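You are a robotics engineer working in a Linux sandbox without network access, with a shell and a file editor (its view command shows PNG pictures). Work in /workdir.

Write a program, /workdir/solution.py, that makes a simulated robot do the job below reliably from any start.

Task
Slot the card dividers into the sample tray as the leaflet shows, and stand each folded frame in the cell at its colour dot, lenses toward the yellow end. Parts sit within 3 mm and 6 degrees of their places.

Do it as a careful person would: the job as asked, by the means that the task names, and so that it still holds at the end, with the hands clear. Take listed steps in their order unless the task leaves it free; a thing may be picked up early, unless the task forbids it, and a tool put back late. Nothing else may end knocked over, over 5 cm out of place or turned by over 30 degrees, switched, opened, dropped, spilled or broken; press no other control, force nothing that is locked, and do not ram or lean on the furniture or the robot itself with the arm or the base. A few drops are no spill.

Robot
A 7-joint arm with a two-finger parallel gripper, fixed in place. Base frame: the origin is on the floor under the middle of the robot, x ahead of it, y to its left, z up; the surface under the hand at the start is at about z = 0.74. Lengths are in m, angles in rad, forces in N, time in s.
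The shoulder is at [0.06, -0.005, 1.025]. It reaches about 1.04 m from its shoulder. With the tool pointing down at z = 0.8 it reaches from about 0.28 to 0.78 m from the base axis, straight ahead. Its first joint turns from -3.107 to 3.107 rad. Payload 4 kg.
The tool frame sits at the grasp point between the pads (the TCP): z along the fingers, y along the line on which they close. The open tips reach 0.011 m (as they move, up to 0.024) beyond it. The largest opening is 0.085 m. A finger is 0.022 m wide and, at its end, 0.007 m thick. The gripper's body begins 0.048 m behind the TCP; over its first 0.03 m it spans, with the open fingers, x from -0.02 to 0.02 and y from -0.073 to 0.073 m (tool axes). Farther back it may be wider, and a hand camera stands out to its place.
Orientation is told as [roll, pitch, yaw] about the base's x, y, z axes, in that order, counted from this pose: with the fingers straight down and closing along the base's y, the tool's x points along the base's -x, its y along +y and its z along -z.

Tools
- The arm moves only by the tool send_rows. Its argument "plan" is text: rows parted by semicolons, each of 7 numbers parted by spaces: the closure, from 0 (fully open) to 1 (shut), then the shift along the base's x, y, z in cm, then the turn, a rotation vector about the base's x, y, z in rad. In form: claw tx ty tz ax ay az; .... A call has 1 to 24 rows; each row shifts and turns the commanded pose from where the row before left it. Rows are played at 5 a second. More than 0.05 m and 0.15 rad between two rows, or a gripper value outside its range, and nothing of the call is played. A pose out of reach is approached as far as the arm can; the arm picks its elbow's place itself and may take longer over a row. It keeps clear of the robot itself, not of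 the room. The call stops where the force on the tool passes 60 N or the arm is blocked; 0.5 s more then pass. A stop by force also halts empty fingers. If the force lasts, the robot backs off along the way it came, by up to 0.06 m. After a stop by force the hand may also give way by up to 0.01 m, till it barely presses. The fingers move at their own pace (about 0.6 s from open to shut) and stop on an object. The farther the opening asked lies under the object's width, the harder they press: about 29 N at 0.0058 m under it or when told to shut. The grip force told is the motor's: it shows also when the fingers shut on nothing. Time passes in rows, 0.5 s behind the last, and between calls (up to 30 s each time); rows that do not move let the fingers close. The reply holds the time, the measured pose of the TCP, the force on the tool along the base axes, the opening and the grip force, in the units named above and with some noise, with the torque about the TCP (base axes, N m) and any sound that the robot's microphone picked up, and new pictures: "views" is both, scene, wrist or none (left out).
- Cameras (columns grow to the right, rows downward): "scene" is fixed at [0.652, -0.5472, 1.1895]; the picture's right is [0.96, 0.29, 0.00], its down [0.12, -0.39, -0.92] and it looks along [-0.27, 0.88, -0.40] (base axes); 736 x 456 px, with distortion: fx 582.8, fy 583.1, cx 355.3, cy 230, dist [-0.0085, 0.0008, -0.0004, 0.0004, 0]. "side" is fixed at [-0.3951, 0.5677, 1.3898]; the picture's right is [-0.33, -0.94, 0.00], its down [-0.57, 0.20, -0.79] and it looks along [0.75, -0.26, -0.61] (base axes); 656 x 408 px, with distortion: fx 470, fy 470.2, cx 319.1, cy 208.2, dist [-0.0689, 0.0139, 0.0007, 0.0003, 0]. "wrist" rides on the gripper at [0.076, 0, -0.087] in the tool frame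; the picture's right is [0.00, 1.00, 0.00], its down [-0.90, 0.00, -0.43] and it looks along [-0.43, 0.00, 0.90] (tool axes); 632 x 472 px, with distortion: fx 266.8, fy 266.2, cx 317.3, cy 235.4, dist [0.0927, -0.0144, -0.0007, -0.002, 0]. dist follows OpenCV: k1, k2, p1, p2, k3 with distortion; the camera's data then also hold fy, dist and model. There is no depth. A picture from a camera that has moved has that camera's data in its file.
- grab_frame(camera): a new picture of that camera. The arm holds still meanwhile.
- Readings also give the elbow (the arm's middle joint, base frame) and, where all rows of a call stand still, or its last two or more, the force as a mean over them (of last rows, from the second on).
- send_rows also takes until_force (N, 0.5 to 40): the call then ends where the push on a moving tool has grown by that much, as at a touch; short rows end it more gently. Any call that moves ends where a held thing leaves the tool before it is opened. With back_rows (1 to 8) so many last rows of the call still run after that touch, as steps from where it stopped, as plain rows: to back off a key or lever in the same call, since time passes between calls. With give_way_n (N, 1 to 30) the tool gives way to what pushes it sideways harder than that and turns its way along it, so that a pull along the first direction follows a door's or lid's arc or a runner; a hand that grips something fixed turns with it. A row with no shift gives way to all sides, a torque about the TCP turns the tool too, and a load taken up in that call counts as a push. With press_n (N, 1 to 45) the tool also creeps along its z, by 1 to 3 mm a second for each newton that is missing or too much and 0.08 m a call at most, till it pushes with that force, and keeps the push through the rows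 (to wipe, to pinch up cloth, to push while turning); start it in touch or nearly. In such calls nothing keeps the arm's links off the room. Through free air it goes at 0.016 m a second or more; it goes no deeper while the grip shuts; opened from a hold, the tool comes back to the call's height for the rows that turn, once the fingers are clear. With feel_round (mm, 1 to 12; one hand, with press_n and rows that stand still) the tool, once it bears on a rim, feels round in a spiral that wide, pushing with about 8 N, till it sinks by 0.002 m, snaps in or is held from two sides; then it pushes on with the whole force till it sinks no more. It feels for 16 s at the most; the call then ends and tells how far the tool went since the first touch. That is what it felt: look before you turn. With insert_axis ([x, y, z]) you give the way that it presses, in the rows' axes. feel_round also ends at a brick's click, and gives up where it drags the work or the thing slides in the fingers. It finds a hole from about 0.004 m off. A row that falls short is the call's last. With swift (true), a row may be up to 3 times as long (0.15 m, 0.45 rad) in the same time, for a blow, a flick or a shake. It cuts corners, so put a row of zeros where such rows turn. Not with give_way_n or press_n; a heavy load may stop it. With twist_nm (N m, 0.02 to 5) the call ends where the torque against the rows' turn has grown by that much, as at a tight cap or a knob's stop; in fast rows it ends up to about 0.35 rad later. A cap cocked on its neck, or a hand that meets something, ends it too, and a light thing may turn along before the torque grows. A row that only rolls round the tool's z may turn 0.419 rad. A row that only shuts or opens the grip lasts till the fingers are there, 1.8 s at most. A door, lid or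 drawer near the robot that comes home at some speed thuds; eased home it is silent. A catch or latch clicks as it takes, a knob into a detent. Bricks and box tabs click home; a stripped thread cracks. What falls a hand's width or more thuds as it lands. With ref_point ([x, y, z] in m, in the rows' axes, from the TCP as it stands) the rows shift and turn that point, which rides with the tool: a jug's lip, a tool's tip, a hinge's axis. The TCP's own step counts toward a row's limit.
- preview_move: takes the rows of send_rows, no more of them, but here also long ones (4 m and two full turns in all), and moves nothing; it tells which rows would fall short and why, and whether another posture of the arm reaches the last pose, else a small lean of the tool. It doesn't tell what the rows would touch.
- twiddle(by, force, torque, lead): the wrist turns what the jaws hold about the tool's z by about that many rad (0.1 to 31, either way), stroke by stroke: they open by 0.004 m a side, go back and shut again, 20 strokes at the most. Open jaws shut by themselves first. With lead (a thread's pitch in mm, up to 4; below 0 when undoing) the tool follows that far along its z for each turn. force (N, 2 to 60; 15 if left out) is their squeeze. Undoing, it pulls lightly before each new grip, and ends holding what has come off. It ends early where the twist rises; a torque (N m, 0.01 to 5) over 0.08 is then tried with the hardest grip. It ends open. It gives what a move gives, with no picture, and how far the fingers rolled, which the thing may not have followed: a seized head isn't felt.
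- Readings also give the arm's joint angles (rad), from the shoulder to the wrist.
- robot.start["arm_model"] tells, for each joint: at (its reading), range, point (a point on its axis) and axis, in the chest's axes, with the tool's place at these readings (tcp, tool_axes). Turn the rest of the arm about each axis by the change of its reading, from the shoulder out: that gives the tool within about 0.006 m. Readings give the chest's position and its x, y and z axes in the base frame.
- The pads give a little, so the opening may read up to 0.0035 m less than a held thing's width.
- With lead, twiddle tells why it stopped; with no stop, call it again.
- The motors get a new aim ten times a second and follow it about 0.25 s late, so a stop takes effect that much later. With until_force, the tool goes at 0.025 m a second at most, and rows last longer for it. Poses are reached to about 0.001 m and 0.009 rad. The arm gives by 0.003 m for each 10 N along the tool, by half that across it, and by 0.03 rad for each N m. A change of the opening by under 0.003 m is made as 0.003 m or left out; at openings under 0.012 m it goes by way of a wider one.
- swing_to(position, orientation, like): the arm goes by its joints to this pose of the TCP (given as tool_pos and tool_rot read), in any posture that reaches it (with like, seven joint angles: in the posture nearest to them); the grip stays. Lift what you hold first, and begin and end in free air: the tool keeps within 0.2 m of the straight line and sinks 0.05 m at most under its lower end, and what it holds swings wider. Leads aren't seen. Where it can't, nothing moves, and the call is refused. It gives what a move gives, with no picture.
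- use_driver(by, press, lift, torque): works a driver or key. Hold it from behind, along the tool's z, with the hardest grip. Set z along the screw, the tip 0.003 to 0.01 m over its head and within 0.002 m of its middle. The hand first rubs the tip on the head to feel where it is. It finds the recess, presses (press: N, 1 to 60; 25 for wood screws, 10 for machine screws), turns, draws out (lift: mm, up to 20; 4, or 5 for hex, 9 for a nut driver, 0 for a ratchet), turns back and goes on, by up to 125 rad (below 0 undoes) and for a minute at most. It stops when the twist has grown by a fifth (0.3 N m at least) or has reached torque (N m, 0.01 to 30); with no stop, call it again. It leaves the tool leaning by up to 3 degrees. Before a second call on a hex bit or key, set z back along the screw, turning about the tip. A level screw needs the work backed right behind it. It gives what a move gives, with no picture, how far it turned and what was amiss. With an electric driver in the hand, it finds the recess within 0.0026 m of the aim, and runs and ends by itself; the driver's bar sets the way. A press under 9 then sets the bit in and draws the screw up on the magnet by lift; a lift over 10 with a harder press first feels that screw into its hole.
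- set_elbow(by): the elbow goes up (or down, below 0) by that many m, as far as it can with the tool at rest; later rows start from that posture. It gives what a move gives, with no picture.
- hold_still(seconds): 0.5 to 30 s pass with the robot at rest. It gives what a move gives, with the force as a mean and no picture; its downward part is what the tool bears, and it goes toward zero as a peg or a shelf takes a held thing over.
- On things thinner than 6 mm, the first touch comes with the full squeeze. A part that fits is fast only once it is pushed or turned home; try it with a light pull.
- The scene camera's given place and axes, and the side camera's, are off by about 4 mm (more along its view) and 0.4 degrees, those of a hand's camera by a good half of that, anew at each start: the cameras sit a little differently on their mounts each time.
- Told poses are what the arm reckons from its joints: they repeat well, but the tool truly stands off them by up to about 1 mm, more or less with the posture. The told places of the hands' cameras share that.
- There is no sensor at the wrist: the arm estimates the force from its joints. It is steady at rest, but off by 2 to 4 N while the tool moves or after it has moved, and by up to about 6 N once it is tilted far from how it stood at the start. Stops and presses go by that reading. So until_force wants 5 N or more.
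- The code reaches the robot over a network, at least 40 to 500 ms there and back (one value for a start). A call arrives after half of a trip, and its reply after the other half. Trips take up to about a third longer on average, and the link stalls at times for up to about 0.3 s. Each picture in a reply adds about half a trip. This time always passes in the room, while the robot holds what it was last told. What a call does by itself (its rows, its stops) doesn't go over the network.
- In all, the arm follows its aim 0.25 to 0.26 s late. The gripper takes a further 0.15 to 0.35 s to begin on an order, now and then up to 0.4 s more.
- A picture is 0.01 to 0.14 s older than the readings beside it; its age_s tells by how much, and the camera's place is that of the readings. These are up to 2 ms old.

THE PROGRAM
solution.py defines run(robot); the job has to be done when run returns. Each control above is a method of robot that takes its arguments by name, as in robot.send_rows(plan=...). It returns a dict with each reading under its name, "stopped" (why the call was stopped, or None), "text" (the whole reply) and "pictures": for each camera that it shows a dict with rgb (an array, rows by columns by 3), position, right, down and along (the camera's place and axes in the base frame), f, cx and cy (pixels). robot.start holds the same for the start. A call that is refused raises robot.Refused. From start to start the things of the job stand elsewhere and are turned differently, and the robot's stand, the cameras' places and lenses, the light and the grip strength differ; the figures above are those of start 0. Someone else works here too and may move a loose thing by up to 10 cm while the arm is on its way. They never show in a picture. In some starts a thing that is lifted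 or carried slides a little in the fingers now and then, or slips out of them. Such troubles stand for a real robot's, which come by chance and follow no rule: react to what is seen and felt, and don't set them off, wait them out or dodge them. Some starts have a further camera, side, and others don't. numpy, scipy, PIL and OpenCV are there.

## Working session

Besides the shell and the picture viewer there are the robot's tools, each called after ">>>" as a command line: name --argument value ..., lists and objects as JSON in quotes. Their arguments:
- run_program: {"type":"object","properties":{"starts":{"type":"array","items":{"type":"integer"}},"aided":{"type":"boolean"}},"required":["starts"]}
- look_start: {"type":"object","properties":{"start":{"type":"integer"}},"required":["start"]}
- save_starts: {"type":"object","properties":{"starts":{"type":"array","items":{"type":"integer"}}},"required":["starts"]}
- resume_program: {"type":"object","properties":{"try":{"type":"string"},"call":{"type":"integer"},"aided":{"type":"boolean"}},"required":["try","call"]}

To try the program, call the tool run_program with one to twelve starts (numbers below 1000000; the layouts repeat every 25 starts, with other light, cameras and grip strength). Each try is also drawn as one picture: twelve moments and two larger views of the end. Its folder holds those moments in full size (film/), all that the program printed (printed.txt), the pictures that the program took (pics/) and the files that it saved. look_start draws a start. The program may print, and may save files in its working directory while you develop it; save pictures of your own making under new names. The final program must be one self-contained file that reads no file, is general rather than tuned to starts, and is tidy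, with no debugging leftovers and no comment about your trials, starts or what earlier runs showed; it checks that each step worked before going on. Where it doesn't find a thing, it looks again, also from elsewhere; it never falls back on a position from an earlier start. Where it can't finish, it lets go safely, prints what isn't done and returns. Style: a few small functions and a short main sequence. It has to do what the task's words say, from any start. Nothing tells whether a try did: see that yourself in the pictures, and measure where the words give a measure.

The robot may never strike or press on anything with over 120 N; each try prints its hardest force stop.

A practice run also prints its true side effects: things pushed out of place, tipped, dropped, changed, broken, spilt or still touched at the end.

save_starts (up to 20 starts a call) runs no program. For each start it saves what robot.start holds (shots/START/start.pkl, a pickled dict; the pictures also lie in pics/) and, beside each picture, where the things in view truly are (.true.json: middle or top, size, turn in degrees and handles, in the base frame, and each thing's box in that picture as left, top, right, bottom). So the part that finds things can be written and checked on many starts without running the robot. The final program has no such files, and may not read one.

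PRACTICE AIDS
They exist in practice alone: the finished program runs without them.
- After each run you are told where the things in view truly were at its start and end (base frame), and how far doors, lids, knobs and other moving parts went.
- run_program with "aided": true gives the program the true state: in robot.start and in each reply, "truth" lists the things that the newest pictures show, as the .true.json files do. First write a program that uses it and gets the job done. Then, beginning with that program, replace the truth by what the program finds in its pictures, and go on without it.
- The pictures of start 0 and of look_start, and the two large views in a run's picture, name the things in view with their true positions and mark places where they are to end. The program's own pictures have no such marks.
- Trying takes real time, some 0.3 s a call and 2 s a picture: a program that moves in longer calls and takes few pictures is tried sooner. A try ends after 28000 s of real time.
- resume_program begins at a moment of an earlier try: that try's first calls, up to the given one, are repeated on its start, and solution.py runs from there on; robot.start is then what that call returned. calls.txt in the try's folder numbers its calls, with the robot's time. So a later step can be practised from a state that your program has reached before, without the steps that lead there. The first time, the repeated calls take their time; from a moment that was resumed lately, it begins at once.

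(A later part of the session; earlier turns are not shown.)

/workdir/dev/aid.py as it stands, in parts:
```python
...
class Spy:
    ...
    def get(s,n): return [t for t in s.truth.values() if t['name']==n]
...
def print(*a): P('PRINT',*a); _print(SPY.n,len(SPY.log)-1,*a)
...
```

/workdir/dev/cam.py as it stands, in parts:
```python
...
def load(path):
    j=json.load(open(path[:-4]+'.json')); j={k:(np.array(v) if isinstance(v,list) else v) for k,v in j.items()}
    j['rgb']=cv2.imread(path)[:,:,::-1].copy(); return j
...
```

```bash
cd /workdir && ls && ls runs | tail -5 && cat runs/067_start15/printed.txt | head -80
```

```text
dev
pics
runs
shots
solution.py
src
src_021
src_038
src_054
start0
v
063_start326
064_start326
065_start15
066_start326
067_start15
19 7 SEARCH get_ready/locate 9 ['blue', 'black', 'brown', 'pink']
25 10 SEARCH get_ready 9 ['blue', 'black', 'brown', 'pink']
49 15 A lean4 axial None 0.063 [-0.1  4.8] tilt 90 [  3.  22. -37.]
61 17 TROUBLE stage/travel it slipped out of the fingers
64 18 B lean4 level it slipped out of the fingers 0.063 [-0.1  4.8] tilt 90 [25. -0.  0.]
84 22 C lean0 level None 0.063 [0.3 1.6] tilt 0 [ 2. -1.  1.]
114 27 D lean0 level wide None 0.016 [0.3 1.6] tilt 90 [0. 0. 0.]
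136 31 A lean4 axial None 0.063 [0.4 1.1] tilt 90 [  0. -23.  -7.]
157 40 SEARCH take/locate 8 ['black', 'brown', 'pink']
171 42 TROUBLE take/pinch/grip the fingers missed it
175 43 B lean4 level the fingers missed it None [0.4 1.1] tilt 90 [ 8. 15. -8.]
196 52 SEARCH take/locate 8 ['black', 'brown', 'pink']
210 54 TROUBLE take/pinch/grip the fingers missed it
214 55 C lean0 level the fingers missed it None [0.4 1.1] tilt 90 [24. 13. -8.]
235 64 SEARCH take/locate 8 ['black', 'brown', 'pink']
254 67 TROUBLE stage/travel it slipped out of the fingers
257 68 D lean0 level wide it slipped out of the fingers 0.063 [0.4 1.1] tilt 90 [-26.  20. 172.]
278 77 SEARCH take/locate 9 ['brown', 'green', 'black', 'pink']
302 82 A lean4 axial None 0.053 [0.4 1.1] tilt 90 [ 1. 16. -8.]
321 91 SEARCH take/locate 9 ['black', 'brown', 'green', 'pink']
347 96 B lean4 level None 0.063 [1.  3.9] tilt 0 [ 1. -2.  1.]
376 101 C lean0 level None 0.063 [-0.  1.] tilt 0 [ 1. -3. -1.]
406 106 D lean0 level wide None 0.016 [-0.  1.] tilt 90 [-0.  0. -0.]
427 110 A lean4 axial None 0.063 [-0.   0.8] tilt 90 [ -0. -21.   4.]
448 119 SEARCH take/locate 8 ['black', 'brown', 'pink']
476 124 B lean4 level None 0.063 [0.2 3.7] tilt 0 [ 0. -2.  1.]
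496 127 TROUBLE stage/travel it slipped out of the fingers
503 128 C lean0 level it slipped out of the fingers 0.063 [0.2 3.7] tilt 90 [   6.    0. -180.]
523 132 D lean0 level wide None 0.063 [0.8 0.8] tilt 0 [4. 1. 1.]
552 137 A lean4 axial None 0.016 [0.8 0.8] tilt 90 [0. 0. 0.]
575 141 B lean4 level None 0.063 [0.2 2.4] tilt 90 [ -6. -14.   7.]
577 142 TROUBLE take/locate the blue frame was not found
580 143 C lean0 level the blue frame was not found None [0.2 2.4] tilt 90 False
582 144 TROUBLE take/locate the blue frame was not found
585 145 D lean0 level wide the blue frame was not found None [0.2 2.4] tilt 90 False
587 146 TROUBLE take/locate the blue frame was not found
590 147 A lean4 axial the blue frame was not found None [0.2 2.4] tilt 90 False
592 148 TROUBLE take/locate the blue frame was not found
595 149 B lean4 level the blue frame was not found None [0.2 2.4] tilt 90 False
597 150 TROUBLE take/locate the blue frame was not found
600 151 C lean0 level the blue frame was not found None [0.2 2.4] tilt 90 False
602 152 TROUBLE take/locate the blue frame was not found
605 153 D lean0 level wide the blue frame was not found None [0.2 2.4] tilt 90 False
607 154 TROUBLE take/locate the blue frame was not found
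610 155 A lean4 axial the blue frame was not found None [0.2 2.4] tilt 90 False
612 156 TROUBLE take/locate the blue frame was not found
615 157 B lean4 level the blue frame was not found None [0.2 2.4] tilt 90 False
617 158 TROUBLE take/locate the blue frame was not found
620 159 C lean0 level the blue frame was not found None [0.2 2.4] tilt 90 False
622 160 TROUBLE take/locate the blue frame was not found
625 161 D lean0 level wide the blue frame was not found None [0.2 2.4] tilt 90 False
TILTED sample frame [0.638, 0.218, 0.747] 42.0 90 [0.74, 0.753]
TILTED sample frame [0.829, 0.11, 0.747] 100.0 90 [0.74, 0.753]
TILTED sample frame [0.258, 0.588, 0.769] 168.0 90 [0.753, 0.785]
TILTED sample frame [0.705, 0.361, 0.747] 95.0 90 [0.74, 0.753]
TILTED sample frame [0.563, 0.087, 0.747] -143.0 90 [0.74, 0.753]
again [] dots True pics 162 calls 625 time 1823.0
```

```bash
cd /workdir && cat dev/x_letgo.py && cat src/h_frames.py
```

```text
# practice: compares ways of letting go of a frame that is held by a lens
WAYS = {'A lean4 axial': (4, 5, 0), 'B lean4 level': (4, 5, 1), 'C lean0 level': (0, 5, 1), 'D lean0 level wide': (0, 9, 1)}
def _stand(self, T, held):
    lean, by, level = WAYS[WAY[0]]; arm = self.arm
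    arm.trim(leaned(raised(T @ pose(roll=np.radians(lean)) @ inv(held), HOVER), -held[2, 3]), FINE)
    under = apply(arm.hand, pads(arm.width).points)[:, 2].min() - T[2, 3]
    arm.feel(raised(arm.aim, -min(HOVER + 0.5 * MM, under)))
    GAP[:] = (apply(arm.hand, pads(arm.width).points)[:, 2].min() - T[2, 3]) / MM, (apply(arm.hand @ held, FRAMES['red'].points)[:, 2].min() - T[2, 3]) / MM - 2.1
    arm.open_to(arm.width + by * MM)
    if level:
        arm.line(raised(arm.aim @ pose(z=0.03), -0.03 * arm.aim[2, 2]), step=0.01)
    arm.line(leaned(arm.aim @ pose(z=0.045 - 0.03 * level)))
    self.bench.poses[self.colour] = T
Frame.stand_up = _stand; Frame.stage = _stage; WAY = ['']; GAP = [0, 0]
def _run(robot):
    arm = Arm(robot); bench = Bench(arm)
    bench.cards = {"tray": [(d.card, d.seat) for d in dividers(bench)], "long holder": [], "short holder": []}
    arm.claw = 1 - arm.width / STROKE
    bench.get_ready()
    f = Frame(bench, 'blue', 3); target = bench.poses['tray'] @ f.cell; holder = bench.poses['short holder']
    def truth():
        arm.travel(holder @ bench.easiest('short holder', [flip @ pose(0.03, 0, 0.2) for flip in FLIPS])); arm.look()
        return min([t for t in SPY.now if t['name'] == 'sample frame'], key=lambda t: norm(np.subtract(t['centre'], holder[:3, 3])))
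    for k in range(28):
        WAY[0] = list(WAYS)[k % len(WAYS)]
        got, why = attempt(arm, lambda: f.take(target))
        if not why: why = attempt(arm, lambda: f.stage(got[0], got[1].rest))[1]
        was = bench.poses.get('blue'); t = truth(); now = tpose(t)
        print(WAY[0], why, got and got[1].opening, np.round(GAP, 1), 'tilt', t['tilt'], was is not None and show(inv(was) @ now)[[0, 1, 5]].round())
        if norm(np.subtract(t['centre'], holder[:3, 3])) > .18: continue
        bench.poses['blue'] = now
        if t['tilt'] < 10:
            hand = min((now @ pose(0, 0.034, 0.028 + TIP) @ flip for flip in FLIPS), key=effort)
            arm.open_to(0); arm.travel(raised(hand, 0.04)); arm.line(hand); arm.line(now @ pose(0, -0.036) @ inv(now) @ hand, step=0.008); arm.lift(0.05)
            bench.poses['blue'] = tpose(truth())


# ---------------------------------------------------------------- the frames

LOOSE = np.array([5, 3, 3, 200, 100, 120]) * MM
IN_CELL = np.array([6, 6, 0.5, 2, 2, 100]) * MM
HOVER = 33 * MM         # a frame is set down from this height
SKEW = np.radians(-2)   # of the fingers on a frame, between its bridge and its slanting outer temple

# The hand in a frame's axes, the opening to come with, and how the frame rests when it is set down.
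Grip = namedtuple("Grip", "pose opening rest")


def bridge_grip(T, target):
    """For a standing frame: one finger before the bridge and one behind the temples, as upright as reach allows."""
    def hand(flip, pitch, roll):
        return MIDDLE @ pose(yaw=SKEW, roll=roll) @ pose(yaw=flip, pitch=pitch) @ pose(z=TIP - 9 * MM)

    options = [(flip, pitch, roll) for flip in (0, np.pi) for pitch in np.radians(range(-28, 29, 2))
               for roll in np.radians(range(-24, 25, 3))]
    return Grip(hand(*min(options, key=lambda o: effort(T @ hand(*o)) + 2.5 * o[1] ** 2 + 5 * o[2] ** 2
                          + min(1.5, effort(raised(target, HOVER) @ hand(*o[:2], 0))))), 33 * MM, STANDING)


def fallen_grip(T):
    """For a fallen frame: along a lens, leaning so that it can be set upright; out of reach, by what lies on top."""
    if lenses_up(T):
        tips = pose(-35.3 * MM, 1.8 * MM, 19 * MM, np.radians(-98), np.radians(66))
        other = Grip(pose(-34.6 * MM, 4 * MM, 21.3 * MM, roll=np.pi / 2) @ pose(z=20 * MM), 53 * MM, FACE_UP)
    else:
        tips = pose(-34.6 * MM, -7 * MM, 20.5 * MM, np.pi / 2, np.radians(74))
        other = Grip(MIDDLE @ pose(roll=-np.pi / 2) @ pose(z=TIP - 3 * MM), 16 * MM, FACE_DOWN)
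    hand = tips @ pose(11 * MM, 0, 18.3 * MM)
    if stretch(T @ hand @ pose(z=0.03)) < REACH:
        return Grip(hand, 63 * MM, STANDING)
    hand = min((T @ other.pose @ flip for flip in FLIPS), key=effort)
    return other._replace(pose=inv(T) @ leaned(hand, TIP - 8 * MM))


class Frame:
    """A frame that goes into the cell at its dot, with its lenses toward the yellow end."""

    def __init__(self, bench, colour, index):
        self.bench, self.arm, self.colour, self.name = bench, bench.arm, colour, f"{colour} frame"
        self.cell = pose((index - 2.5) * PITCH - 8.3 * MM, 0, FLOOR, -np.pi / 2)
        self.off = None

    def pinch(self, T, grip, lift):
        """Comes down on the frame along the fingers and takes it; gives its pose in the hand."""
        arm, hand = self.arm, leaned(T @ grip.pose, TIP)
        over = leaned(hand @ pose(z=0.03), TIP)
        arm.open_to(grip.opening)
        arm.travel(over)
        arm.trim(over, FINE)
        arm.touch(hand @ inv(over) @ arm.aim)
        arm.grip(grip.opening - 15 * MM, grip.opening - 2 * MM)
        held = inv(arm.hand) @ T
        arm.lift(lift)
        return held

    def in_hand(self, view, held, scene):
        """Measures how the frame sits in the fingers, which may have set it square to them."""
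        found = fit_frame(view, FRAMES[self.colour], view.hand @ held, scene, LOOSE)
        return inv(view.hand) @ found.pose if found.share > 0.4 else held

    def take(self, target):
        """Takes the frame from where it stands or lies; gives its pose in the hand, and the grip."""
        bench, arm = self.bench, self.arm
        for _ in range(3):
            T = bench.locate(self.colour)
            grip = bridge_grip(T, target) if upright(T) else fallen_grip(T)
            arm.travel(min((raised(T @ grip.pose @ pose(0.03, y), 0.06) for y in (0.055, -0.055)), key=stretch))
            if bench.measure(self.colour, arm.look()) and bench.poses[self.colour][2, :3] @ T[2, :3] > 0.9:
                held = self.pinch(bench.poses[self.colour], grip, 0.06)
                return self.in_hand(arm.look(), held, ()), grip
        raise Trouble("it did not show where it was")

    def set_down(self, T, held, height=HOVER):
        """Lowers the held frame from a height until it rests, and lets go; landing on one end, it is pushed level."""
        self.arm.trim(leaned(raised(T @ inv(held), height), -held[2, 3]), FINE)
        self.arm.touch(raised(self.arm.aim, -height - 1 * MM), 20 * MM)
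        self.arm.release(4 * MM)
        self.bench.poses[self.colour] = T

    def stand_up(self, T, held):
        """Lowers a frame that is held by a lens, rims first, and lets go before the fingertips would be pressed."""
        arm = self.arm
        arm.trim(leaned(raised(T @ pose(roll=np.radians(4)) @ inv(held), HOVER), -held[2, 3]), FINE)
        under_tips = apply(arm.hand, pads(arm.width).points)[:, 2].min() - T[2, 3]
        arm.feel(raised(arm.aim, -min(HOVER, under_tips - 1 * MM)))
        arm.release()
        self.bench.poses[self.colour] = T

    def carry(self, held):
        """Carries the held frame into its cell."""
        bench = self.bench
        view = bench.visit("tray", raised(self.cell @ inv(held), 0.045))
        self.set_down(bench.poses["tray"] @ self.cell, self.in_hand(view, held, bench.scene("tray")))

    def stage(self, held, rest):
        """Sets the held frame on the empty short holder, with the hand over the edge, to take it afresh."""
        bench, arm, holder = self.bench, self.arm, self.bench.locate("short holder")
        if bench.cards["short holder"] or any(on_holder(T, holder) for T in bench.other_frames(self.colour)):
            raise Trouble("there is no free place to set it down")
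        aside = pose(0, 26 * MM * held[2, 1], HOLDER_TOP)
        places = [holder @ pose(yaw=k * np.pi / 60) @ aside @ rest for k in range(120)]
        T = min(places, key=lambda T: effort(raised(T @ inv(held), 0.045)) + abs(polar(T @ inv(held))[3]))
        arm.travel(raised(T @ inv(held), 0.045))
        lower = self.stand_up if abs(held[1, 0]) > 0.5 else self.set_down
        lower(T, self.in_hand(arm.look(), held, bench.scene("short holder")))

    def move(self):
        target = self.bench.locate("tray") @ self.cell
        if self.off is not None:
            grip = bridge_grip(target, target)._replace(opening=29 * MM)
            back = pose(0, max(0, 1.3 * MM - self.off[1, 3]))      # keeps the front finger off the divider
            return self.set_down(target, self.pinch(target @ back @ self.off, grip, 5 * MM), 5 * MM)
        for _ in range(4):
            held, grip = self.take(target)
            square = upright(held) and abs(held[1, 2]) < 0.14
            if square and stretch(raised(target @ inv(held), HOVER)) < REACH + 15 * MM:
                return self.carry(held)
            self.stage(held, grip.rest)
        return None

    def is_home(self):
        """Looks into the cell; keeps how far off the frame is, if it stands there."""
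        bench, self.off = self.bench, None
        stances = [self.cell @ MIDDLE @ pose(yaw=yaw) @ pose(0.025, 0, 0.075) for yaw in CROSSWISE]
        view = bench.visit("tray", bench.easiest("tray", stances))
        target = bench.poses["tray"] @ self.cell
        found = fit_frame(view, FRAMES[self.colour], target, bench.scene("tray"), IN_CELL)
        if found.share < 0.45:
            return False
        bench.poses[self.colour] = slid(target, found.pose)
        self.off = inv(target) @ bench.poses[self.colour]
        return norm(self.off[:2, 3]) < 1.8 * MM and abs(yaw_of(self.off)) < np.radians(3)
```

```bash
cd /workdir && ls runs/067_start15 && cat dev/aid.py && head -c 1500 runs/067_start15/log.txt
```

```text
calls.txt
film
film.png
log.pkl
log.txt
pics
printed.txt
solution.py

# ================= development harness
import pickle,sys,traceback
np.set_printoptions(suppress=True,linewidth=200,precision=2)
def show(T): return np.r_[T[:3,3]*1000,np.degrees(Rotation.from_matrix(T[:3,:3]).as_euler('xyz'))]
LOG=[]; SPY=None
def P(*a): LOG.append(' '.join(str(x) for x in (SPY.n,len(SPY.log)-1,*a)))
def stack(): return '/'.join(f.name for f in traceback.extract_stack() if f.name in WATCH)
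WATCH=set('survey locate get_ready visit take pinch insert inspect is_home in_hand carry stage set_down trim touch feel grip open_to lift travel back_off release shift recover find drag stand_up regrip turn_over'.split())
class Spy:
    def __init__(s,robot):
        s.r=robot; s.start=robot.start; s.Refused=robot.Refused; s.log=[]; s.truth={}; s.last=robot.start; s.note(robot.start); s.n=0; s.now=[]; s.moves=[]; s.parts=[]
    def note(s,r):
        for t in r.get('truth') or []:
            if 'centre' in t and 'size' in t:
                for k in list(s.truth):
                    if k[0]==t['name'] and norm(np.subtract(k[1],t['centre']))<.012: del s.truth[k]
                s.truth[(t['name'],tuple(t['centre']))]=t
    def get(s,n): return [t for t in s.truth.values() if t['name']==n]
    def grab_frame(s,**k):
        r=s.r.grab_frame(**k); s.note(r); s.n+=1; s.now=r.get('truth') or []
        p=dict(r['pictures'][k['camera']]); p['rgb']=cv2.imencode('.png',p['rgb'])[1]
        s.log.append(dict(tag=stack(),pic=p,width=s.last['grip_width'],truth=r.get('truth'),call=s.n,cam=k['camera']))
        return r
    def __getattr__(s,name):
        def f(**k):
            try: r=getattr(s.r,name)(**k); s.n+=1
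            except s.Refused as e: print('REFUSED',name,str(e)[:200]); raise
            if 'grip_width' in r:
                s.last=r; tag=stack()
                s.moves.append((s.n,tag,{k:r[k] for k in ('time_s','tool_pos','tool_rot','contact_force','grip_width','grasp_force','stopped','joint angles')}))
                if 'short' in r['text']: P(tag,'SHORT',r['text'][:330].replace('\n',' '),r['joint angles'])
                if r['stopped'] or tag.endswith('insert/feel') or tag.endswith('touch') or tag.endswith('shift') or tag.endswith('feel') or tag.endswith('grip/open_to') or 'sound' in r['text'] or 'thud' in r['text']:
                    P(tag,'z %.1f F %s w %.1f %s'%(1000*(r['tool_pos'][2]-TABLE),r['contact_force'],r['grip_width']*1000,str(r['stopped'])[:110]),r.get('sound',''))
            return r
        return f
def tpose(t):
    T=pose(*t['centre'][:2],TABLE,np.radians(t['yaw']))
    if t['name']=='sample tray': T=T@pose(.004,.007)
    if t['name']=='short divider holder': T=T@pose(yaw=np.pi/2)
    if 'card' in t['name']: T=raised(T,t['foot_top_z'][0]-TABLE)
    if t['name']=='sample frame':
        T=raised(T,t['foot_top_z'][0]-TABLE)
        if t['tilt']>80 and t['foot_top_z'][1]-t['foot_top_z'][0]<.016: T=T@FACE_DOWN
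    return T
NAMES={id(TRAY):('tray','sample tray'),id(LONG_CARD):('lcard','long card divider'),id(SHORT_CARD):('scard','short card divider'),id(LONG_HOLDER):('lhold','long divider holder'),id(SHORT_HOLDER):('shold','short divider holder'),**{id(w):(c,'sample frame') for c,w in FRAMES.items()}}
_fit=fit; _best=best; _ff=fit_frame; QUIET=[0]
def note(shape,T,f):
    nm,tn=NAMES.get(id(shape),('?','?'))
    c=[t for t in SPY.now if t['name']==tn]; e=''
    if c:
        t=min(c,key=lambda t:norm((tpose(t)-f.pose)[:3,3])); d=show(inv(f.pose)@tpose(t)); e='true %.1f %.1f %.1f yaw %.1f tilt %d'%(*d[:3],(d[5]+90)%180-90,t['tilt'])
        if 'card' in nm:
            C=f.pose@CENTRE; t=min(c,key=lambda t:norm(t['centre']-C[:3,3])); e='true %s yaw %.1f tilt %.0f/%d'%(apply(inv(C),np.array(t['centre']))/MM,(t['yaw']-np.degrees(yaw_of(C))+90)%180-90,np.degrees(np.arccos(min(1,C[2,2]))),t['tilt'])
    SPY.log[-1].setdefault('fits',[]).append((nm,T,f.pose,f.share,f.ends,f.count))
    P(stack(),nm,'%.2f %.2f %d'%f[1:],'d',show(inv(T)@f.pose),e)
def fit(views,shape,T,*a,**k):
    f=_fit(views,shape,T,*a,**k)
    if not QUIET[0] and not stack().endswith('locate'): note(shape,T,f)
    return f
def fit_frame(view,frame,T,*a):
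    QUIET[0]=1; f=_ff(view,frame,T,*a); QUIET[0]=0; note(frame,T,f); return f
_flc=fit_loose_card
def fit_loose_card(views,card,T,*a):
    SPY.log[-1]['loose']=(card is LONG_CARD,T,[([k for k,v in globals().items() if v is s and k.isupper()][0],Q) for s,Q in a[0]],a[1],dict(BENCH_.poses))
    QUIET[0]=1; f=_flc(views,card,T,*a); QUIET[0]=0; note(card,T,f)
    print('FOUND %.2f %d'%(f.share,f.count),show(inv(BENCH_.poses['tray'])@f.pose@CENTRE).round().astype(int),LOG[-1].split('true')[-1]); return f
def _log(cls,name,what):
    f=getattr(cls,name)
    def g(self,*a): print(name.upper(),what(self,*a)); return f(self,*a)
    setattr(cls,name,g)
_log(Stray,'take',lambda s,T,p:'x %.0f roll %.0f d %.0f'%(p.pose[0,3]/MM,np.degrees(p.roll),28*np.cos(p.roll)+(tip_depth(p.opening)-(inv(pose(roll=p.roll))@p.pose)[2,3])/MM)+str(polar(T@p.pose)))
_log(Stray,'shift',lambda s,p:('STAND' if len(p.hands)>2 else 'ALONG',round(p.opening/MM),bool(p.grazing),*[show(inv(BENCH_.poses['tray'])@h)[:3].round().astype(int).tolist() for h in (p.hands[0],p.hands[1])]))
_log(Divider,'turn_over',lambda s:'')
_print=print
def print(*a): P('PRINT',*a); _print(SPY.n,len(SPY.log)-1,*a)
_Bench=Bench.__init__
def _init(self,arm):
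    global BENCH_; BENCH_=self; _Bench(self,arm)
Bench.__init__=_init
_spot=spot
def spot(views):
    QUIET[0]=1; r=_spot(views); QUIET[0]=0; P('SPOT',{k:list(map(int,show(T))) for k,T in r.items()})
    if SPY.n>32 or len(r)<10: print('SEARCH',stack(),len(r),[k for k,T in r.items() if not upright(T)])
    return r
_ti=Trouble.__init__
def _tinit(self,m): _ti(self,m); print('TROUBLE',stack(),m)
Trouble.__init__=_tinit
def _wrap(cls):
    mv,ih=cls.move,cls.is_home
    def move(self): P('MOVE',self.name); SPY.parts.append(self.name); return mv(self)
    def is_home(self):
        r=ih(self); (print if getattr(self,'stray',None) and r else P)('HOME',self.name,r); return r
    cls.move,cls.is_home=move,is_home
_wrap(Divider); _wrap(Frame)
_stage=Frame.stage
def _st(self,*a): print('STAGE',self.name); return _stage(self,*a)
Frame.stage=_st
_run=run
def run(robot):
    global SPY; SPY=Spy(robot)
    try: _run(SPY)
    finally:
        for t in SPY.now:
            if t.get('tilt',0)>12: _print('TILTED',t['name'],t['centre'],t['yaw'],t['tilt'],t['foot_top_z'])
        _print("again",[n for i,n in enumerate(SPY.parts) if n in SPY.parts[:i]],"dots",getattr(BENCH_,"dots",0)==list(FRAMES),"pics",len(SPY.log),"calls",SPY.n,"time",SPY.last["time_s"])
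        open('log.txt','w').write('\n'.join(LOG)+'\n')
        pickle.dump(dict(log=SPY.log,truth=list(SPY.truth.values()),mount=BENCH_.arm.mount,moves=SPY.moves,start=SPY.start.get('truth'),poses=BENCH_.poses),open('log.pkl','wb'))
1 -1 get_ready/lift SHORT time_s: 521.4 tool_pos: [0.5837, 0.0536, 1.0756] tool_rot: [-0.605, 0.0, -2.48] contact_force: [1.2, 0.1, -3.9] torque: [0.16, 0.37, -0.23] grip_width: 0.0396 grasp_force: 0.0 joint angles: [-0.298, 0.955, -0.714, 0.543, 0.017, 2.054, 0.422] elbow: [0.3838, -0.1069, 1.271] out of reach, approached as far as the arm can: row 8 (r [-0.298, 0.955, -0.714, 0.543, 0.017, 2.054, 0.422]
19 7 SPOT {'tray': [466, 349, 740, 0, 0, -45], 'long holder': [283, 266, 740, 0, 0, 131], 'short holder': [254, 601, 740, 0, 0, 26], 'tin': [144, 425, 740, 0, 0, 12], 'red': [522, 117, 740, 0, 0, -136], 'blue': [658, 23, 746, 89, 0, -46], 'black': [624, 237, 746, 89, 0, 41], 'brown': [810, 109, 746, 89, 0, 100], 'pink': [685, 362, 746, 89, 0, 95]}
19 7 PRINT SEARCH get_ready/locate 9 ['blue', 'black', 'brown', 'pink']
25 10 get_ready tray 0.96 1.00 481 d [-0.14  0.04 -0.09 -0.    0.    0.02] true 0.2 -1.6 -0.2 yaw -0.5 tilt 0
25 10 get_ready tray 0.83 0.93 400 d [-0.   -0.21 -0.    0.    0.   -0.  ] true 0.1 -1.4 -0.3 yaw -0.5 tilt 0
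25 10 get_ready tray 0.93 0.94 515 d [ 0.09  0.01  0.03  0.01 -0.01  0.02] true 0.0 -1.6 -0.3 yaw -0.5 tilt 0
25 10 SPOT {'tray': [467, 346, 740, 0, 0, -45], 'long holder': [284, 265, 740, 0, 0, -48], 'short holder': [255, 600, 740, 0, 0, -154], 'tin': [146, 425, 740, 0, 0, 12], 'red': [522, 115, 740, 0, 0, -136], 'blue': [657, 21, 746, 89, 0, -46], 'black': [624, 234, 746, 89, 0, 41], 'brown': [809, 107, 746, 90, 0, 99], 'pink': [685, 360, 746,
```

```bash
cd /workdir/dev && cat > t_ball.py <<'E'
import pickle,sys,numpy as np
d=pickle.load(open(f'../runs/{sys.argv[1]}/log.pkl','rb'))
last={}
for e in d['log']:
    for t in e['truth'] or []:
        if t['name'] in ('ball',) or 'tin' in t['name'] or 'ball' in t['name']:
            c=np.array(t['centre'])
            if t['name'] not in last or np.linalg.norm(c-last[t['name']])>0.002: print(e['call'],e['tag'],t['name'],c,t.get('size'))
            last[t['name']]=c
print({t['name'] for t in d['truth']})
E
python3 t_ball.py 067_start15
```

```text
17 get_ready/locate/survey steel test ball [0.146 0.425 0.752] [0.016, 0.016, 0.016]
19 get_ready/locate/survey odds tin [0.146 0.425 0.749] [0.052, 0.052, 0.018]
448 take/locate/survey steel test ball [0.14  0.417 0.752] [0.016, 0.016, 0.016]
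448 take/locate/survey odds tin [0.137 0.413 0.749] [0.052, 0.052, 0.018]
{'sample frame', 'short card divider', 'steel test ball', 'odds tin', 'short divider holder', 'long card divider', 'long divider holder', 'sample tray'}
```

View /workdir/runs/067_start15/film.png

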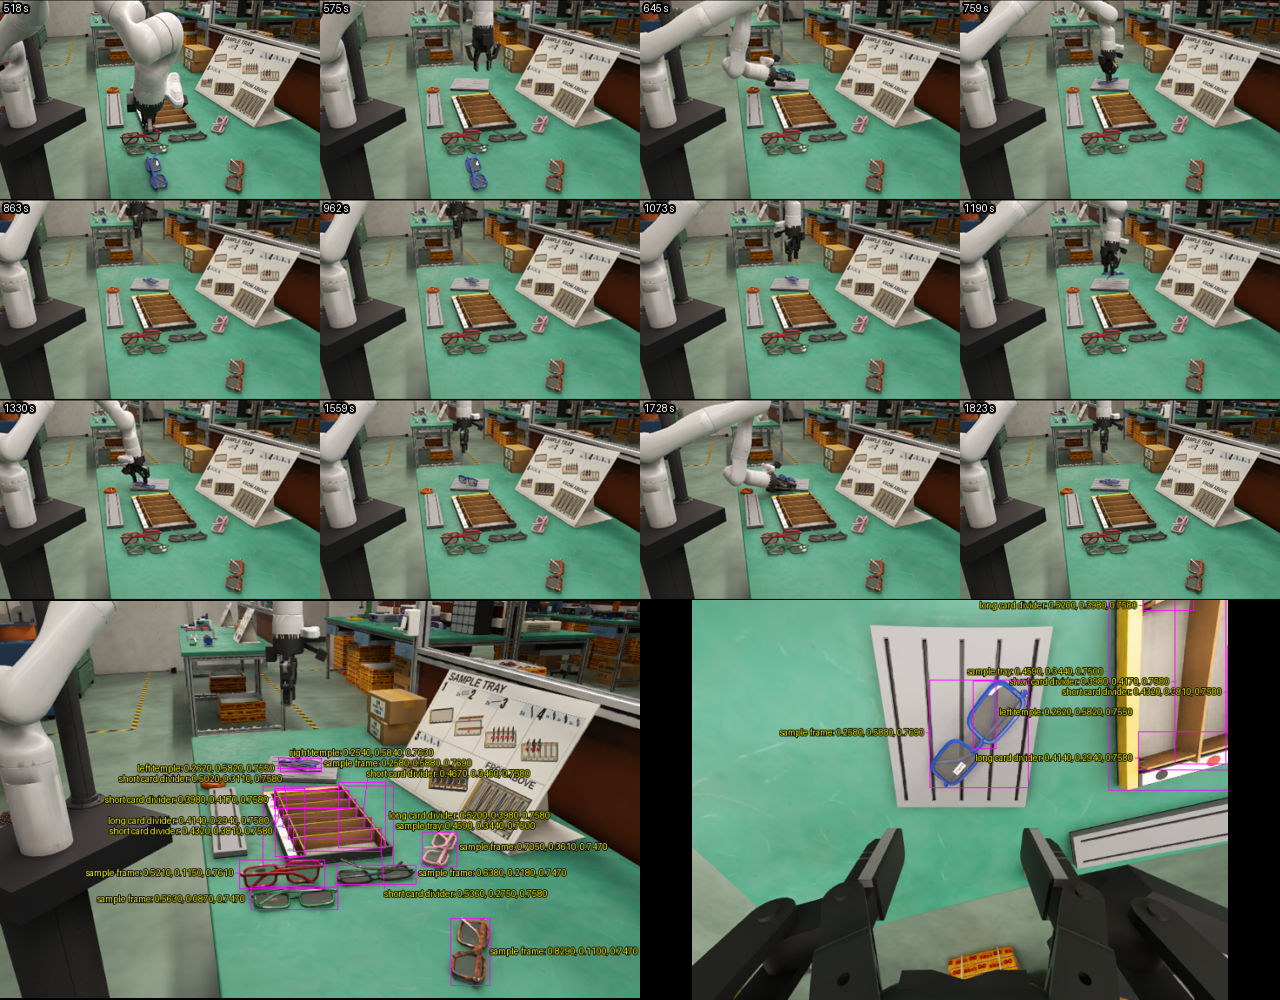

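```bash
cd /workdir && ls runs/067_start15/film && python3 - <<'E'
import cv2,glob,numpy as np
fs=sorted(glob.glob('runs/067_start15/film/*'))
print(fs)
ims=[cv2.imread(f) for f in fs]
print([i.shape for i in ims])
sel=[ims[i][60:330,120:480] for i in (2,8,9,10,11)]+[ims[1][60:330,120:480]]
m=np.vstack([np.hstack(sel[:3]),np.hstack(sel[3:])])
cv2.imwrite('v/m.jpg',cv2.resize(m,None,fx=1.4,fy=1.4))
E
```

```text
00_518s.png
01_575s.png
02_645s.png
03_759s.png
04_863s.png
05_962s.png
06_1073s.png
07_1190s.png
08_1330s.png
09_1559s.png
10_1728s.png
11_1823s.png
['runs/067_start15/film/00_518s.png', 'runs/067_start15/film/01_575s.png', 'runs/067_start15/film/02_645s.png', 'runs/067_start15/film/03_759s.png', 'runs/067_start15/film/04_863s.png', 'runs/067_start15/film/05_962s.png', 'runs/067_start15/film/06_1073s.png', 'runs/067_start15/film/07_1190s.png', 'runs/067_start15/film/08_1330s.png', 'runs/067_start15/film/09_1559s.png', 'runs/067_start15/film/10_1728s.png', 'runs/067_start15/film/11_1823s.png']
[(400, 640, 3), (400, 640, 3), (400, 640, 3), (400, 640, 3), (400, 640, 3), (400, 640, 3), (400, 640, 3), (400, 640, 3), (400, 640, 3), (400, 640, 3), (400, 640, 3), (400, 640, 3)]
```

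```bash
cd /workdir && wc -l src/*.py && cat src/a_*.py src/b_*.py
```

```text
   79 src/a_geometry.py
  193 src/b_shapes.py
  245 src/c_fit.py
  165 src/d_spot.py
  195 src/e_arm.py
  132 src/f_bench.py
   55 src/f_room.py
  185 src/f_stray.py
  159 src/g_cards.py
  137 src/h_frames.py
   40 src/z_main.py
 1585 total
"""Slots the card dividers into the sample tray and stands each frame in the cell at its dot.

Things are found by fitting shape models to the wrist camera's pictures. Poses are 4 x 4
matrices in the base frame. The "hand" frame is the tool frame with z up: the fingers close
along its y, and the camera sits on its -x side.
"""
from collections import namedtuple
from contextlib import suppress
from itertools import compress, product

import cv2
import numpy as np
from numpy.linalg import inv, norm
from scipy.optimize import linear_sum_assignment
from scipy.spatial import cKDTree
from scipy.spatial.transform import Rotation

MM = 0.001
TABLE = 0.74


class Trouble(Exception):
    """A step did not work."""


# ---------------------------------------------------------------- poses

def pose(x=0.0, y=0.0, z=0.0, yaw=0.0, pitch=0.0, roll=0.0):
    T = np.eye(4)
    T[:3, :3] = Rotation.from_euler("xyz", [roll, pitch, yaw]).as_matrix()
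    T[:3, 3] = x, y, z
    return T


def step_pose(step):
    """The pose for a shift and a rotation vector."""
    T = np.eye(4)
    T[:3, :3] = Rotation.from_rotvec(step[3:]).as_matrix()
    T[:3, 3] = step[:3]
    return T


def pose_step(T):
    return np.r_[T[:3, 3], Rotation.from_matrix(T[:3, :3]).as_rotvec()]


def apply(T, points):
    return points @ T[:3, :3].T + T[:3, 3]


def unit(v):
    return v / (norm(v, axis=-1, keepdims=True) + 1e-12)


def wrap(angle):
    return (angle + np.pi) % (2 * np.pi) - np.pi


def yaw_of(T):
    return np.arctan2(T[1, 0], T[0, 0])


def raised(T, by):
    return pose(z=by) @ T


def slid(T, to):
    """A pose shifted and turned over the bench to meet another; it keeps its height and its tilt."""
    return pose(*to[:2, 3], T[2, 3], yaw_of(to @ inv(T))) @ pose(*-T[:3, 3]) @ T


def upright(T):
    return T[2, 2] > 0.65


FLIPS = pose(), pose(yaw=np.pi)
CROSSWISE = np.pi / 2, -np.pi / 2
MOUNT = pose(-0.0757, 0, 0.0864, pitch=-0.4454) @ pose(yaw=np.pi / 2, roll=np.pi)


# ---------------------------------------------------------------- shapes (sizes in mm)

BENCH = (70, 145, 105)
PAINT = {  # colour of the top and of the sides
    "wall": ((95, 90, 85), (35, 32, 30)), "yellow": ((250, 210, 85), (170, 120, 25)),
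    "felt": ((215, 205, 190),) * 2, "label": ((245, 240, 230),) * 2,
    "card": ((215, 160, 85), (115, 75, 28)), "holder": ((140, 133, 130), (55, 60, 58)),
    "tin": ((215, 115, 55), (150, 70, 25)), "lens": ((88, 92, 80),) * 2, "finger": ((35, 35, 33),) * 2}
FRAME_COLOURS = {"black": (35, 40, 38), "red": (150, 35, 30), "brown": (115, 65, 35),
                 "blue": (35, 55, 130), "pink": (215, 140, 150), "green": (35, 85, 50)}
DOT_COLOURS = {"black": (95, 90, 88), "red": (225, 95, 85), "brown": (155, 110, 85),
               "blue": (110, 135, 200), "pink": (245, 180, 195), "green": (115, 180, 115)}
PITCH = 49.7 * MM       # from cell to cell
RAIL = 74.3 * MM        # from the tray's middle to a long divider
FLOOR = 4 * MM          # of the tray, and of the holders' slots
CARD_HEIGHT, HOLDER_TOP = 28 * MM, 13 * MM
LONG_SLOTS, SHORT_SLOTS = np.array([19, -19]) * MM, np.array([72, 36, 0, -36, -72]) * MM    # in the holders
TIP = 24.2 * MM         # of nearly shut fingers, below the TCP
FOLD = np.radians(8)    # of a frame's outer temple


def contrast(colours, step, lightness):
    """How far colours go along a step in colour, with that much weight on lightness."""
    weight = step - (1 - lightness) * step.mean(-1, keepdims=True)
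    return (colours * weight).sum(-1) / ((step * weight).sum(-1) + 1e-9)


def box(x0, x1, y0, y1, z0, z1, paint):
    return np.array([x0, y0, z0]) * MM, np.array([x1, y1, z1]) * MM, paint


def box_edges(boxes, spacing):
    """Points along the edges of boxes, and the edges' directions."""
    points, directions = [], []
    for low, high, _ in boxes:
        for axis in np.flatnonzero(high - low > 1.5 * MM):
            n = int((high - low)[axis] / spacing) + 1
            for corner in ((0, 0), (0, 1), (1, 0), (1, 1)):
                share = np.insert(np.tile(np.array(corner, float), (n, 1)), axis, (np.arange(n) + 0.5) / n, 1)
                points.append(low + share * (high - low))
                directions.append(np.tile(np.eye(3)[axis], (n, 1)))
    return np.vstack(points), np.vstack(directions)


class Solid:
    """A thing made of painted boxes, with round dots on it."""
    lightness = 0.15    # counts little on its edges, as shadows lie beside them

    def __init__(self, boxes, dots=(), spacing=4 * MM):
        self.boxes, self.dots = boxes, np.reshape(dots, (-1, 3))
        self.points, self.directions = box_edges(boxes, spacing)

    def outline(self, view, T, scene):
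        """Edge points in sight (own frame), the way across each (base frame) and the step in colour."""
        rays = apply(T, self.points) - view.eye
        across = unit(np.cross(rays, self.directions @ T[:3, :3].T))
        probes = [cast(view, unit(rays) + across * px / view.focal, [(self, T), *scene])
                  for px in (-2, -0.3, 0.3, 2)]
        (_, far_a), (depth_a, a), (depth_b, b), (_, far_b) = probes
        keep = (abs(np.minimum(depth_a, depth_b) - norm(rays, axis=1)) < 2 * MM) & (norm(b - a, axis=1) > 70)
        keep &= (abs(contrast(np.array([far_a - a, far_b - b]), b - a, self.lightness)) < 0.4).all(0)
        ring = np.array([[np.cos(t), np.sin(t), 0] for t in np.arange(12) * np.pi / 6])
        rims = (self.dots[:, None] + 6 * MM * ring).reshape(-1, 3)
        outward = np.tile(ring, (len(self.dots), 1)) @ T[:3, :3].T
        sight = apply(T, rims) - view.eye
        clear = cast(view, unit(sight), scene)[0] > norm(sight, axis=1)
        tangent = np.cross(T[:3, 2], outward)
        return (np.vstack([self.points[keep], rims[clear]]),
                np.vstack([across[keep], unit(np.cross(tangent, -sight))[clear]]),
                np.vstack([(b - a)[keep], np.full((clear.sum(), 3), 90.0)]))


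class Card(Solid):
    """A divider: its x runs along it, and its z from its foot to its top edge."""

    def __init__(self, half, notches):
        super().__init__([box(-half, half, -1, 1, 0, 28, "card")], spacing=2 * MM)
        self.half, self.notches = half * MM, np.array(notches)


class Wire:
    """A spectacle frame, made of tubes. Its x runs along it, and its lenses face -y."""
    boxes = ()

    def __init__(self, colour, lightness, lines):
        self.colour, self.lightness = np.array(colour, float), lightness
        self.points = np.vstack([(p[1:] + p[:-1]) / 2 for p, _ in lines])
        self.directions = np.vstack([unit(p[1:] - p[:-1]) for p, _ in lines])
        self.radii = np.vstack([np.tile(r, (len(p) - 1, 1)) for p, r in lines])

    def outline(self, view, T, scene):
        sight = apply(inv(T), view.eye) - self.points
        across = np.cross(sight, self.directions)
        slanted = np.tile(norm(across, axis=1) > 0.2 * norm(sight, axis=1), 2)
        across = unit(across)
        half = norm(across * self.radii, axis=1, keepdims=True)
        points = np.vstack([self.points + half * across, self.points - half * across])
        outward = np.vstack([across, -across]) @ T[:3, :3].T
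        rays = apply(T, points) - view.eye
        beside = unit(rays) + outward * 2 / view.focal
        depth, behind = cast(view, beside, [(LENSES, T), *scene])
        keep = slanted & (depth > norm(rays, axis=1) - 4 * MM) & ~self.covers(view, T, beside)
        step = behind - self.colour
        step -= step.mean(1, keepdims=True) * (behind == PAINT["lens"][0]).all(1, keepdims=True)    # by hue alone
        keep &= norm(step, axis=1) > 30
        return points[keep], outward[keep], step[keep]

    def covers(self, view, T, rays):
        """Which of the rays from the camera meet a tube."""
        rays, centres = unit(rays @ T[:3, :3]), self.points - apply(inv(T), view.eye)
        miss = centres[None] - (rays @ centres.T)[..., None] * rays[:, None]
        return (norm(miss / self.radii, axis=2) < 1).any(1)


def tube(corners, radii):
    """A line of even short steps through the corners, with the tube's radii along x, y and z."""
    corners = np.array(corners, float)
    along = np.r_[0, np.cumsum(norm(np.diff(corners, axis=0), axis=1))]
    at = np.linspace(0, along[-1], int(along[-1] / 2) + 2)
    return np.stack([np.interp(at, along, c) for c in corners.T], 1) * MM, np.array(radii) * MM


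def frame_lines():
    lines = [tube([(-8, -4.5, 30.4), (0, -5.5, 30.4), (8, -4.5, 30.4)], (1.7, 2.4, 1.7))]
    rim = [(34.6 + sx * (14.3 + 0.9 * sz) + 11.6 * np.cos(t), 21.3 + sz * 7.5 + 11.6 * np.sin(t))
           for k, (sx, sz) in enumerate(((1, 1), (-1, 1), (-1, -1), (1, -1)))
           for t in (k + np.linspace(0, 1, 5)) * np.pi / 2]
    for side, fold in ((1, FOLD), (-1, 0)):
        temple = [(side * (67.5 - s * np.cos(fold)), 5.5 + s * np.sin(fold), z)
                  for s, z in ((0, 32.1), (84, 32), (100, 24.8), (122, 3.7))]
        lines += [tube([(side * x, -3.9 - x / 36 + x * x / 670, z) for x, z in rim + rim[:1]], (2.1, 2.4, 2.1)),
                  tube(temple, (2.3, 1.45, 2.3)),
                  tube([(side * 60, -0.1, 32), (side * 66.4, 0.9, 32)], (2, 2.2, 2.5)),
                  tube([(side * 66.4, 0, 32), (side * 66.4, 6, 32)], (2, 2, 2.5))]
    return lines


def tip_depth(opening):
    """How far the fingertips lie below the TCP."""
    return np.sqrt((57.5 * MM) ** 2 - (opening / 2 - 5.5 * MM) ** 2) - 33 * MM


def pads(opening):
    """The two finger pads in the hand frame."""
    half, tip = opening / MM / 2, tip_depth(opening) / MM
    return Solid([box(-11, 11, y, y + 7, -tip, 37 - tip, "finger") for y in (half, -half - 7)], spacing=1.5 * MM)


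TRAY = Solid([box(-148, 148, -85, 85, 0, 4, "felt"), box(-159.6, -147.7, -102.8, 89.2, 0, 20, "yellow"),
              box(148, 152, -103, 89, 0, 20, "wall"), box(-148, 148, 85, 89, 0, 20, "wall"),
              box(-148, 148, -103, -85, 0, 20, "wall"), box(-143.8, 143.8, -101.6, -86.2, 20, 20.1, "label")],
             [((i - 2.5) * PITCH, -93.9 * MM, 20.1 * MM) for i in range(6)])
GUIDES = Solid([box(x, x + 8, y, y + 11, 4, 20, "wall") for x in (-148, 140) for y in (-80, 69)])   # in the tray
LENSES = Solid([box(x - 24, x + 24, -2.6, -2.4, 4.3, 38.3, "lens") for x in (-34.6, 34.6)])
FOOTPRINT = Solid([box(-65, 65, -25, 25, 0, 5, "lens")])     # of a fallen frame
BULK = Solid([box(-68, 68, -8, 20, 0, 43, "lens")])          # of a frame
LONG_CARD = Card(147, [(n * PITCH, 0, 21 * MM) for n in range(-2, 3)])
SHORT_CARD = Card(84, [(x, 0, 7 * MM) for x in (-RAIL, RAIL)])
LONG_HOLDER = Solid([box(-158, 158, -30, 30, 0, 13, "holder")])
SHORT_HOLDER = Solid([box(-95, 95, -85, 85, 0, 13, "holder")])
TIN = Solid([box(-26, 26, -26, 26, 0, 18, "tin")])
FRAMES = {name: Wire(colour, {"green": 1.0, "pink": 0.0}.get(name, 0.15), frame_lines())
          for name, colour in FRAME_COLOURS.items()}
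SHAPES = {"tray": TRAY, "long holder": LONG_HOLDER, "short holder": SHORT_HOLDER, "tin": TIN, **FRAMES}

CENTRE = pose(z=CARD_HEIGHT / 2)        # of a card
FOOT_UP = pose(z=CARD_HEIGHT, roll=np.pi)
MIDDLE = pose(0, 5 * MM, 32 * MM)       # between a frame's bridge and its outer temple
STANDING = pose()
FACE_DOWN = pose(0, 21.3 * MM, 6.6 * MM, roll=np.pi / 2)
FACE_UP = pose(0, -21.3 * MM, 16.3 * MM, roll=-np.pi / 2) @ pose(yaw=FOLD)
FALLEN = FACE_DOWN, FACE_UP
TOPPLED = pose(0, -27 * MM) @ FACE_DOWN     # from where it stood


def lenses_up(T):
    return T[2, 1] < -0.65


def other_face(T):
    """The pose of a fallen frame that has the same outline from above, but lies on its other face."""
    now, then = FALLEN[::-1] if lenses_up(T) else FALLEN
    return T @ inv(now) @ FLIPS[1] @ then


def apart(T, others):
    """Tells whether a frame's pose is another place than those of other frames."""
    return all(norm(((T - other) @ pose(z=21 * MM))[:3, 3]) > 18 * MM for other in others)


def on_holder(T, holder):
    return (abs(inv(holder) @ T)[:2, 3] < SHORT_HOLDER.boxes[0][1][:2]).all()
```

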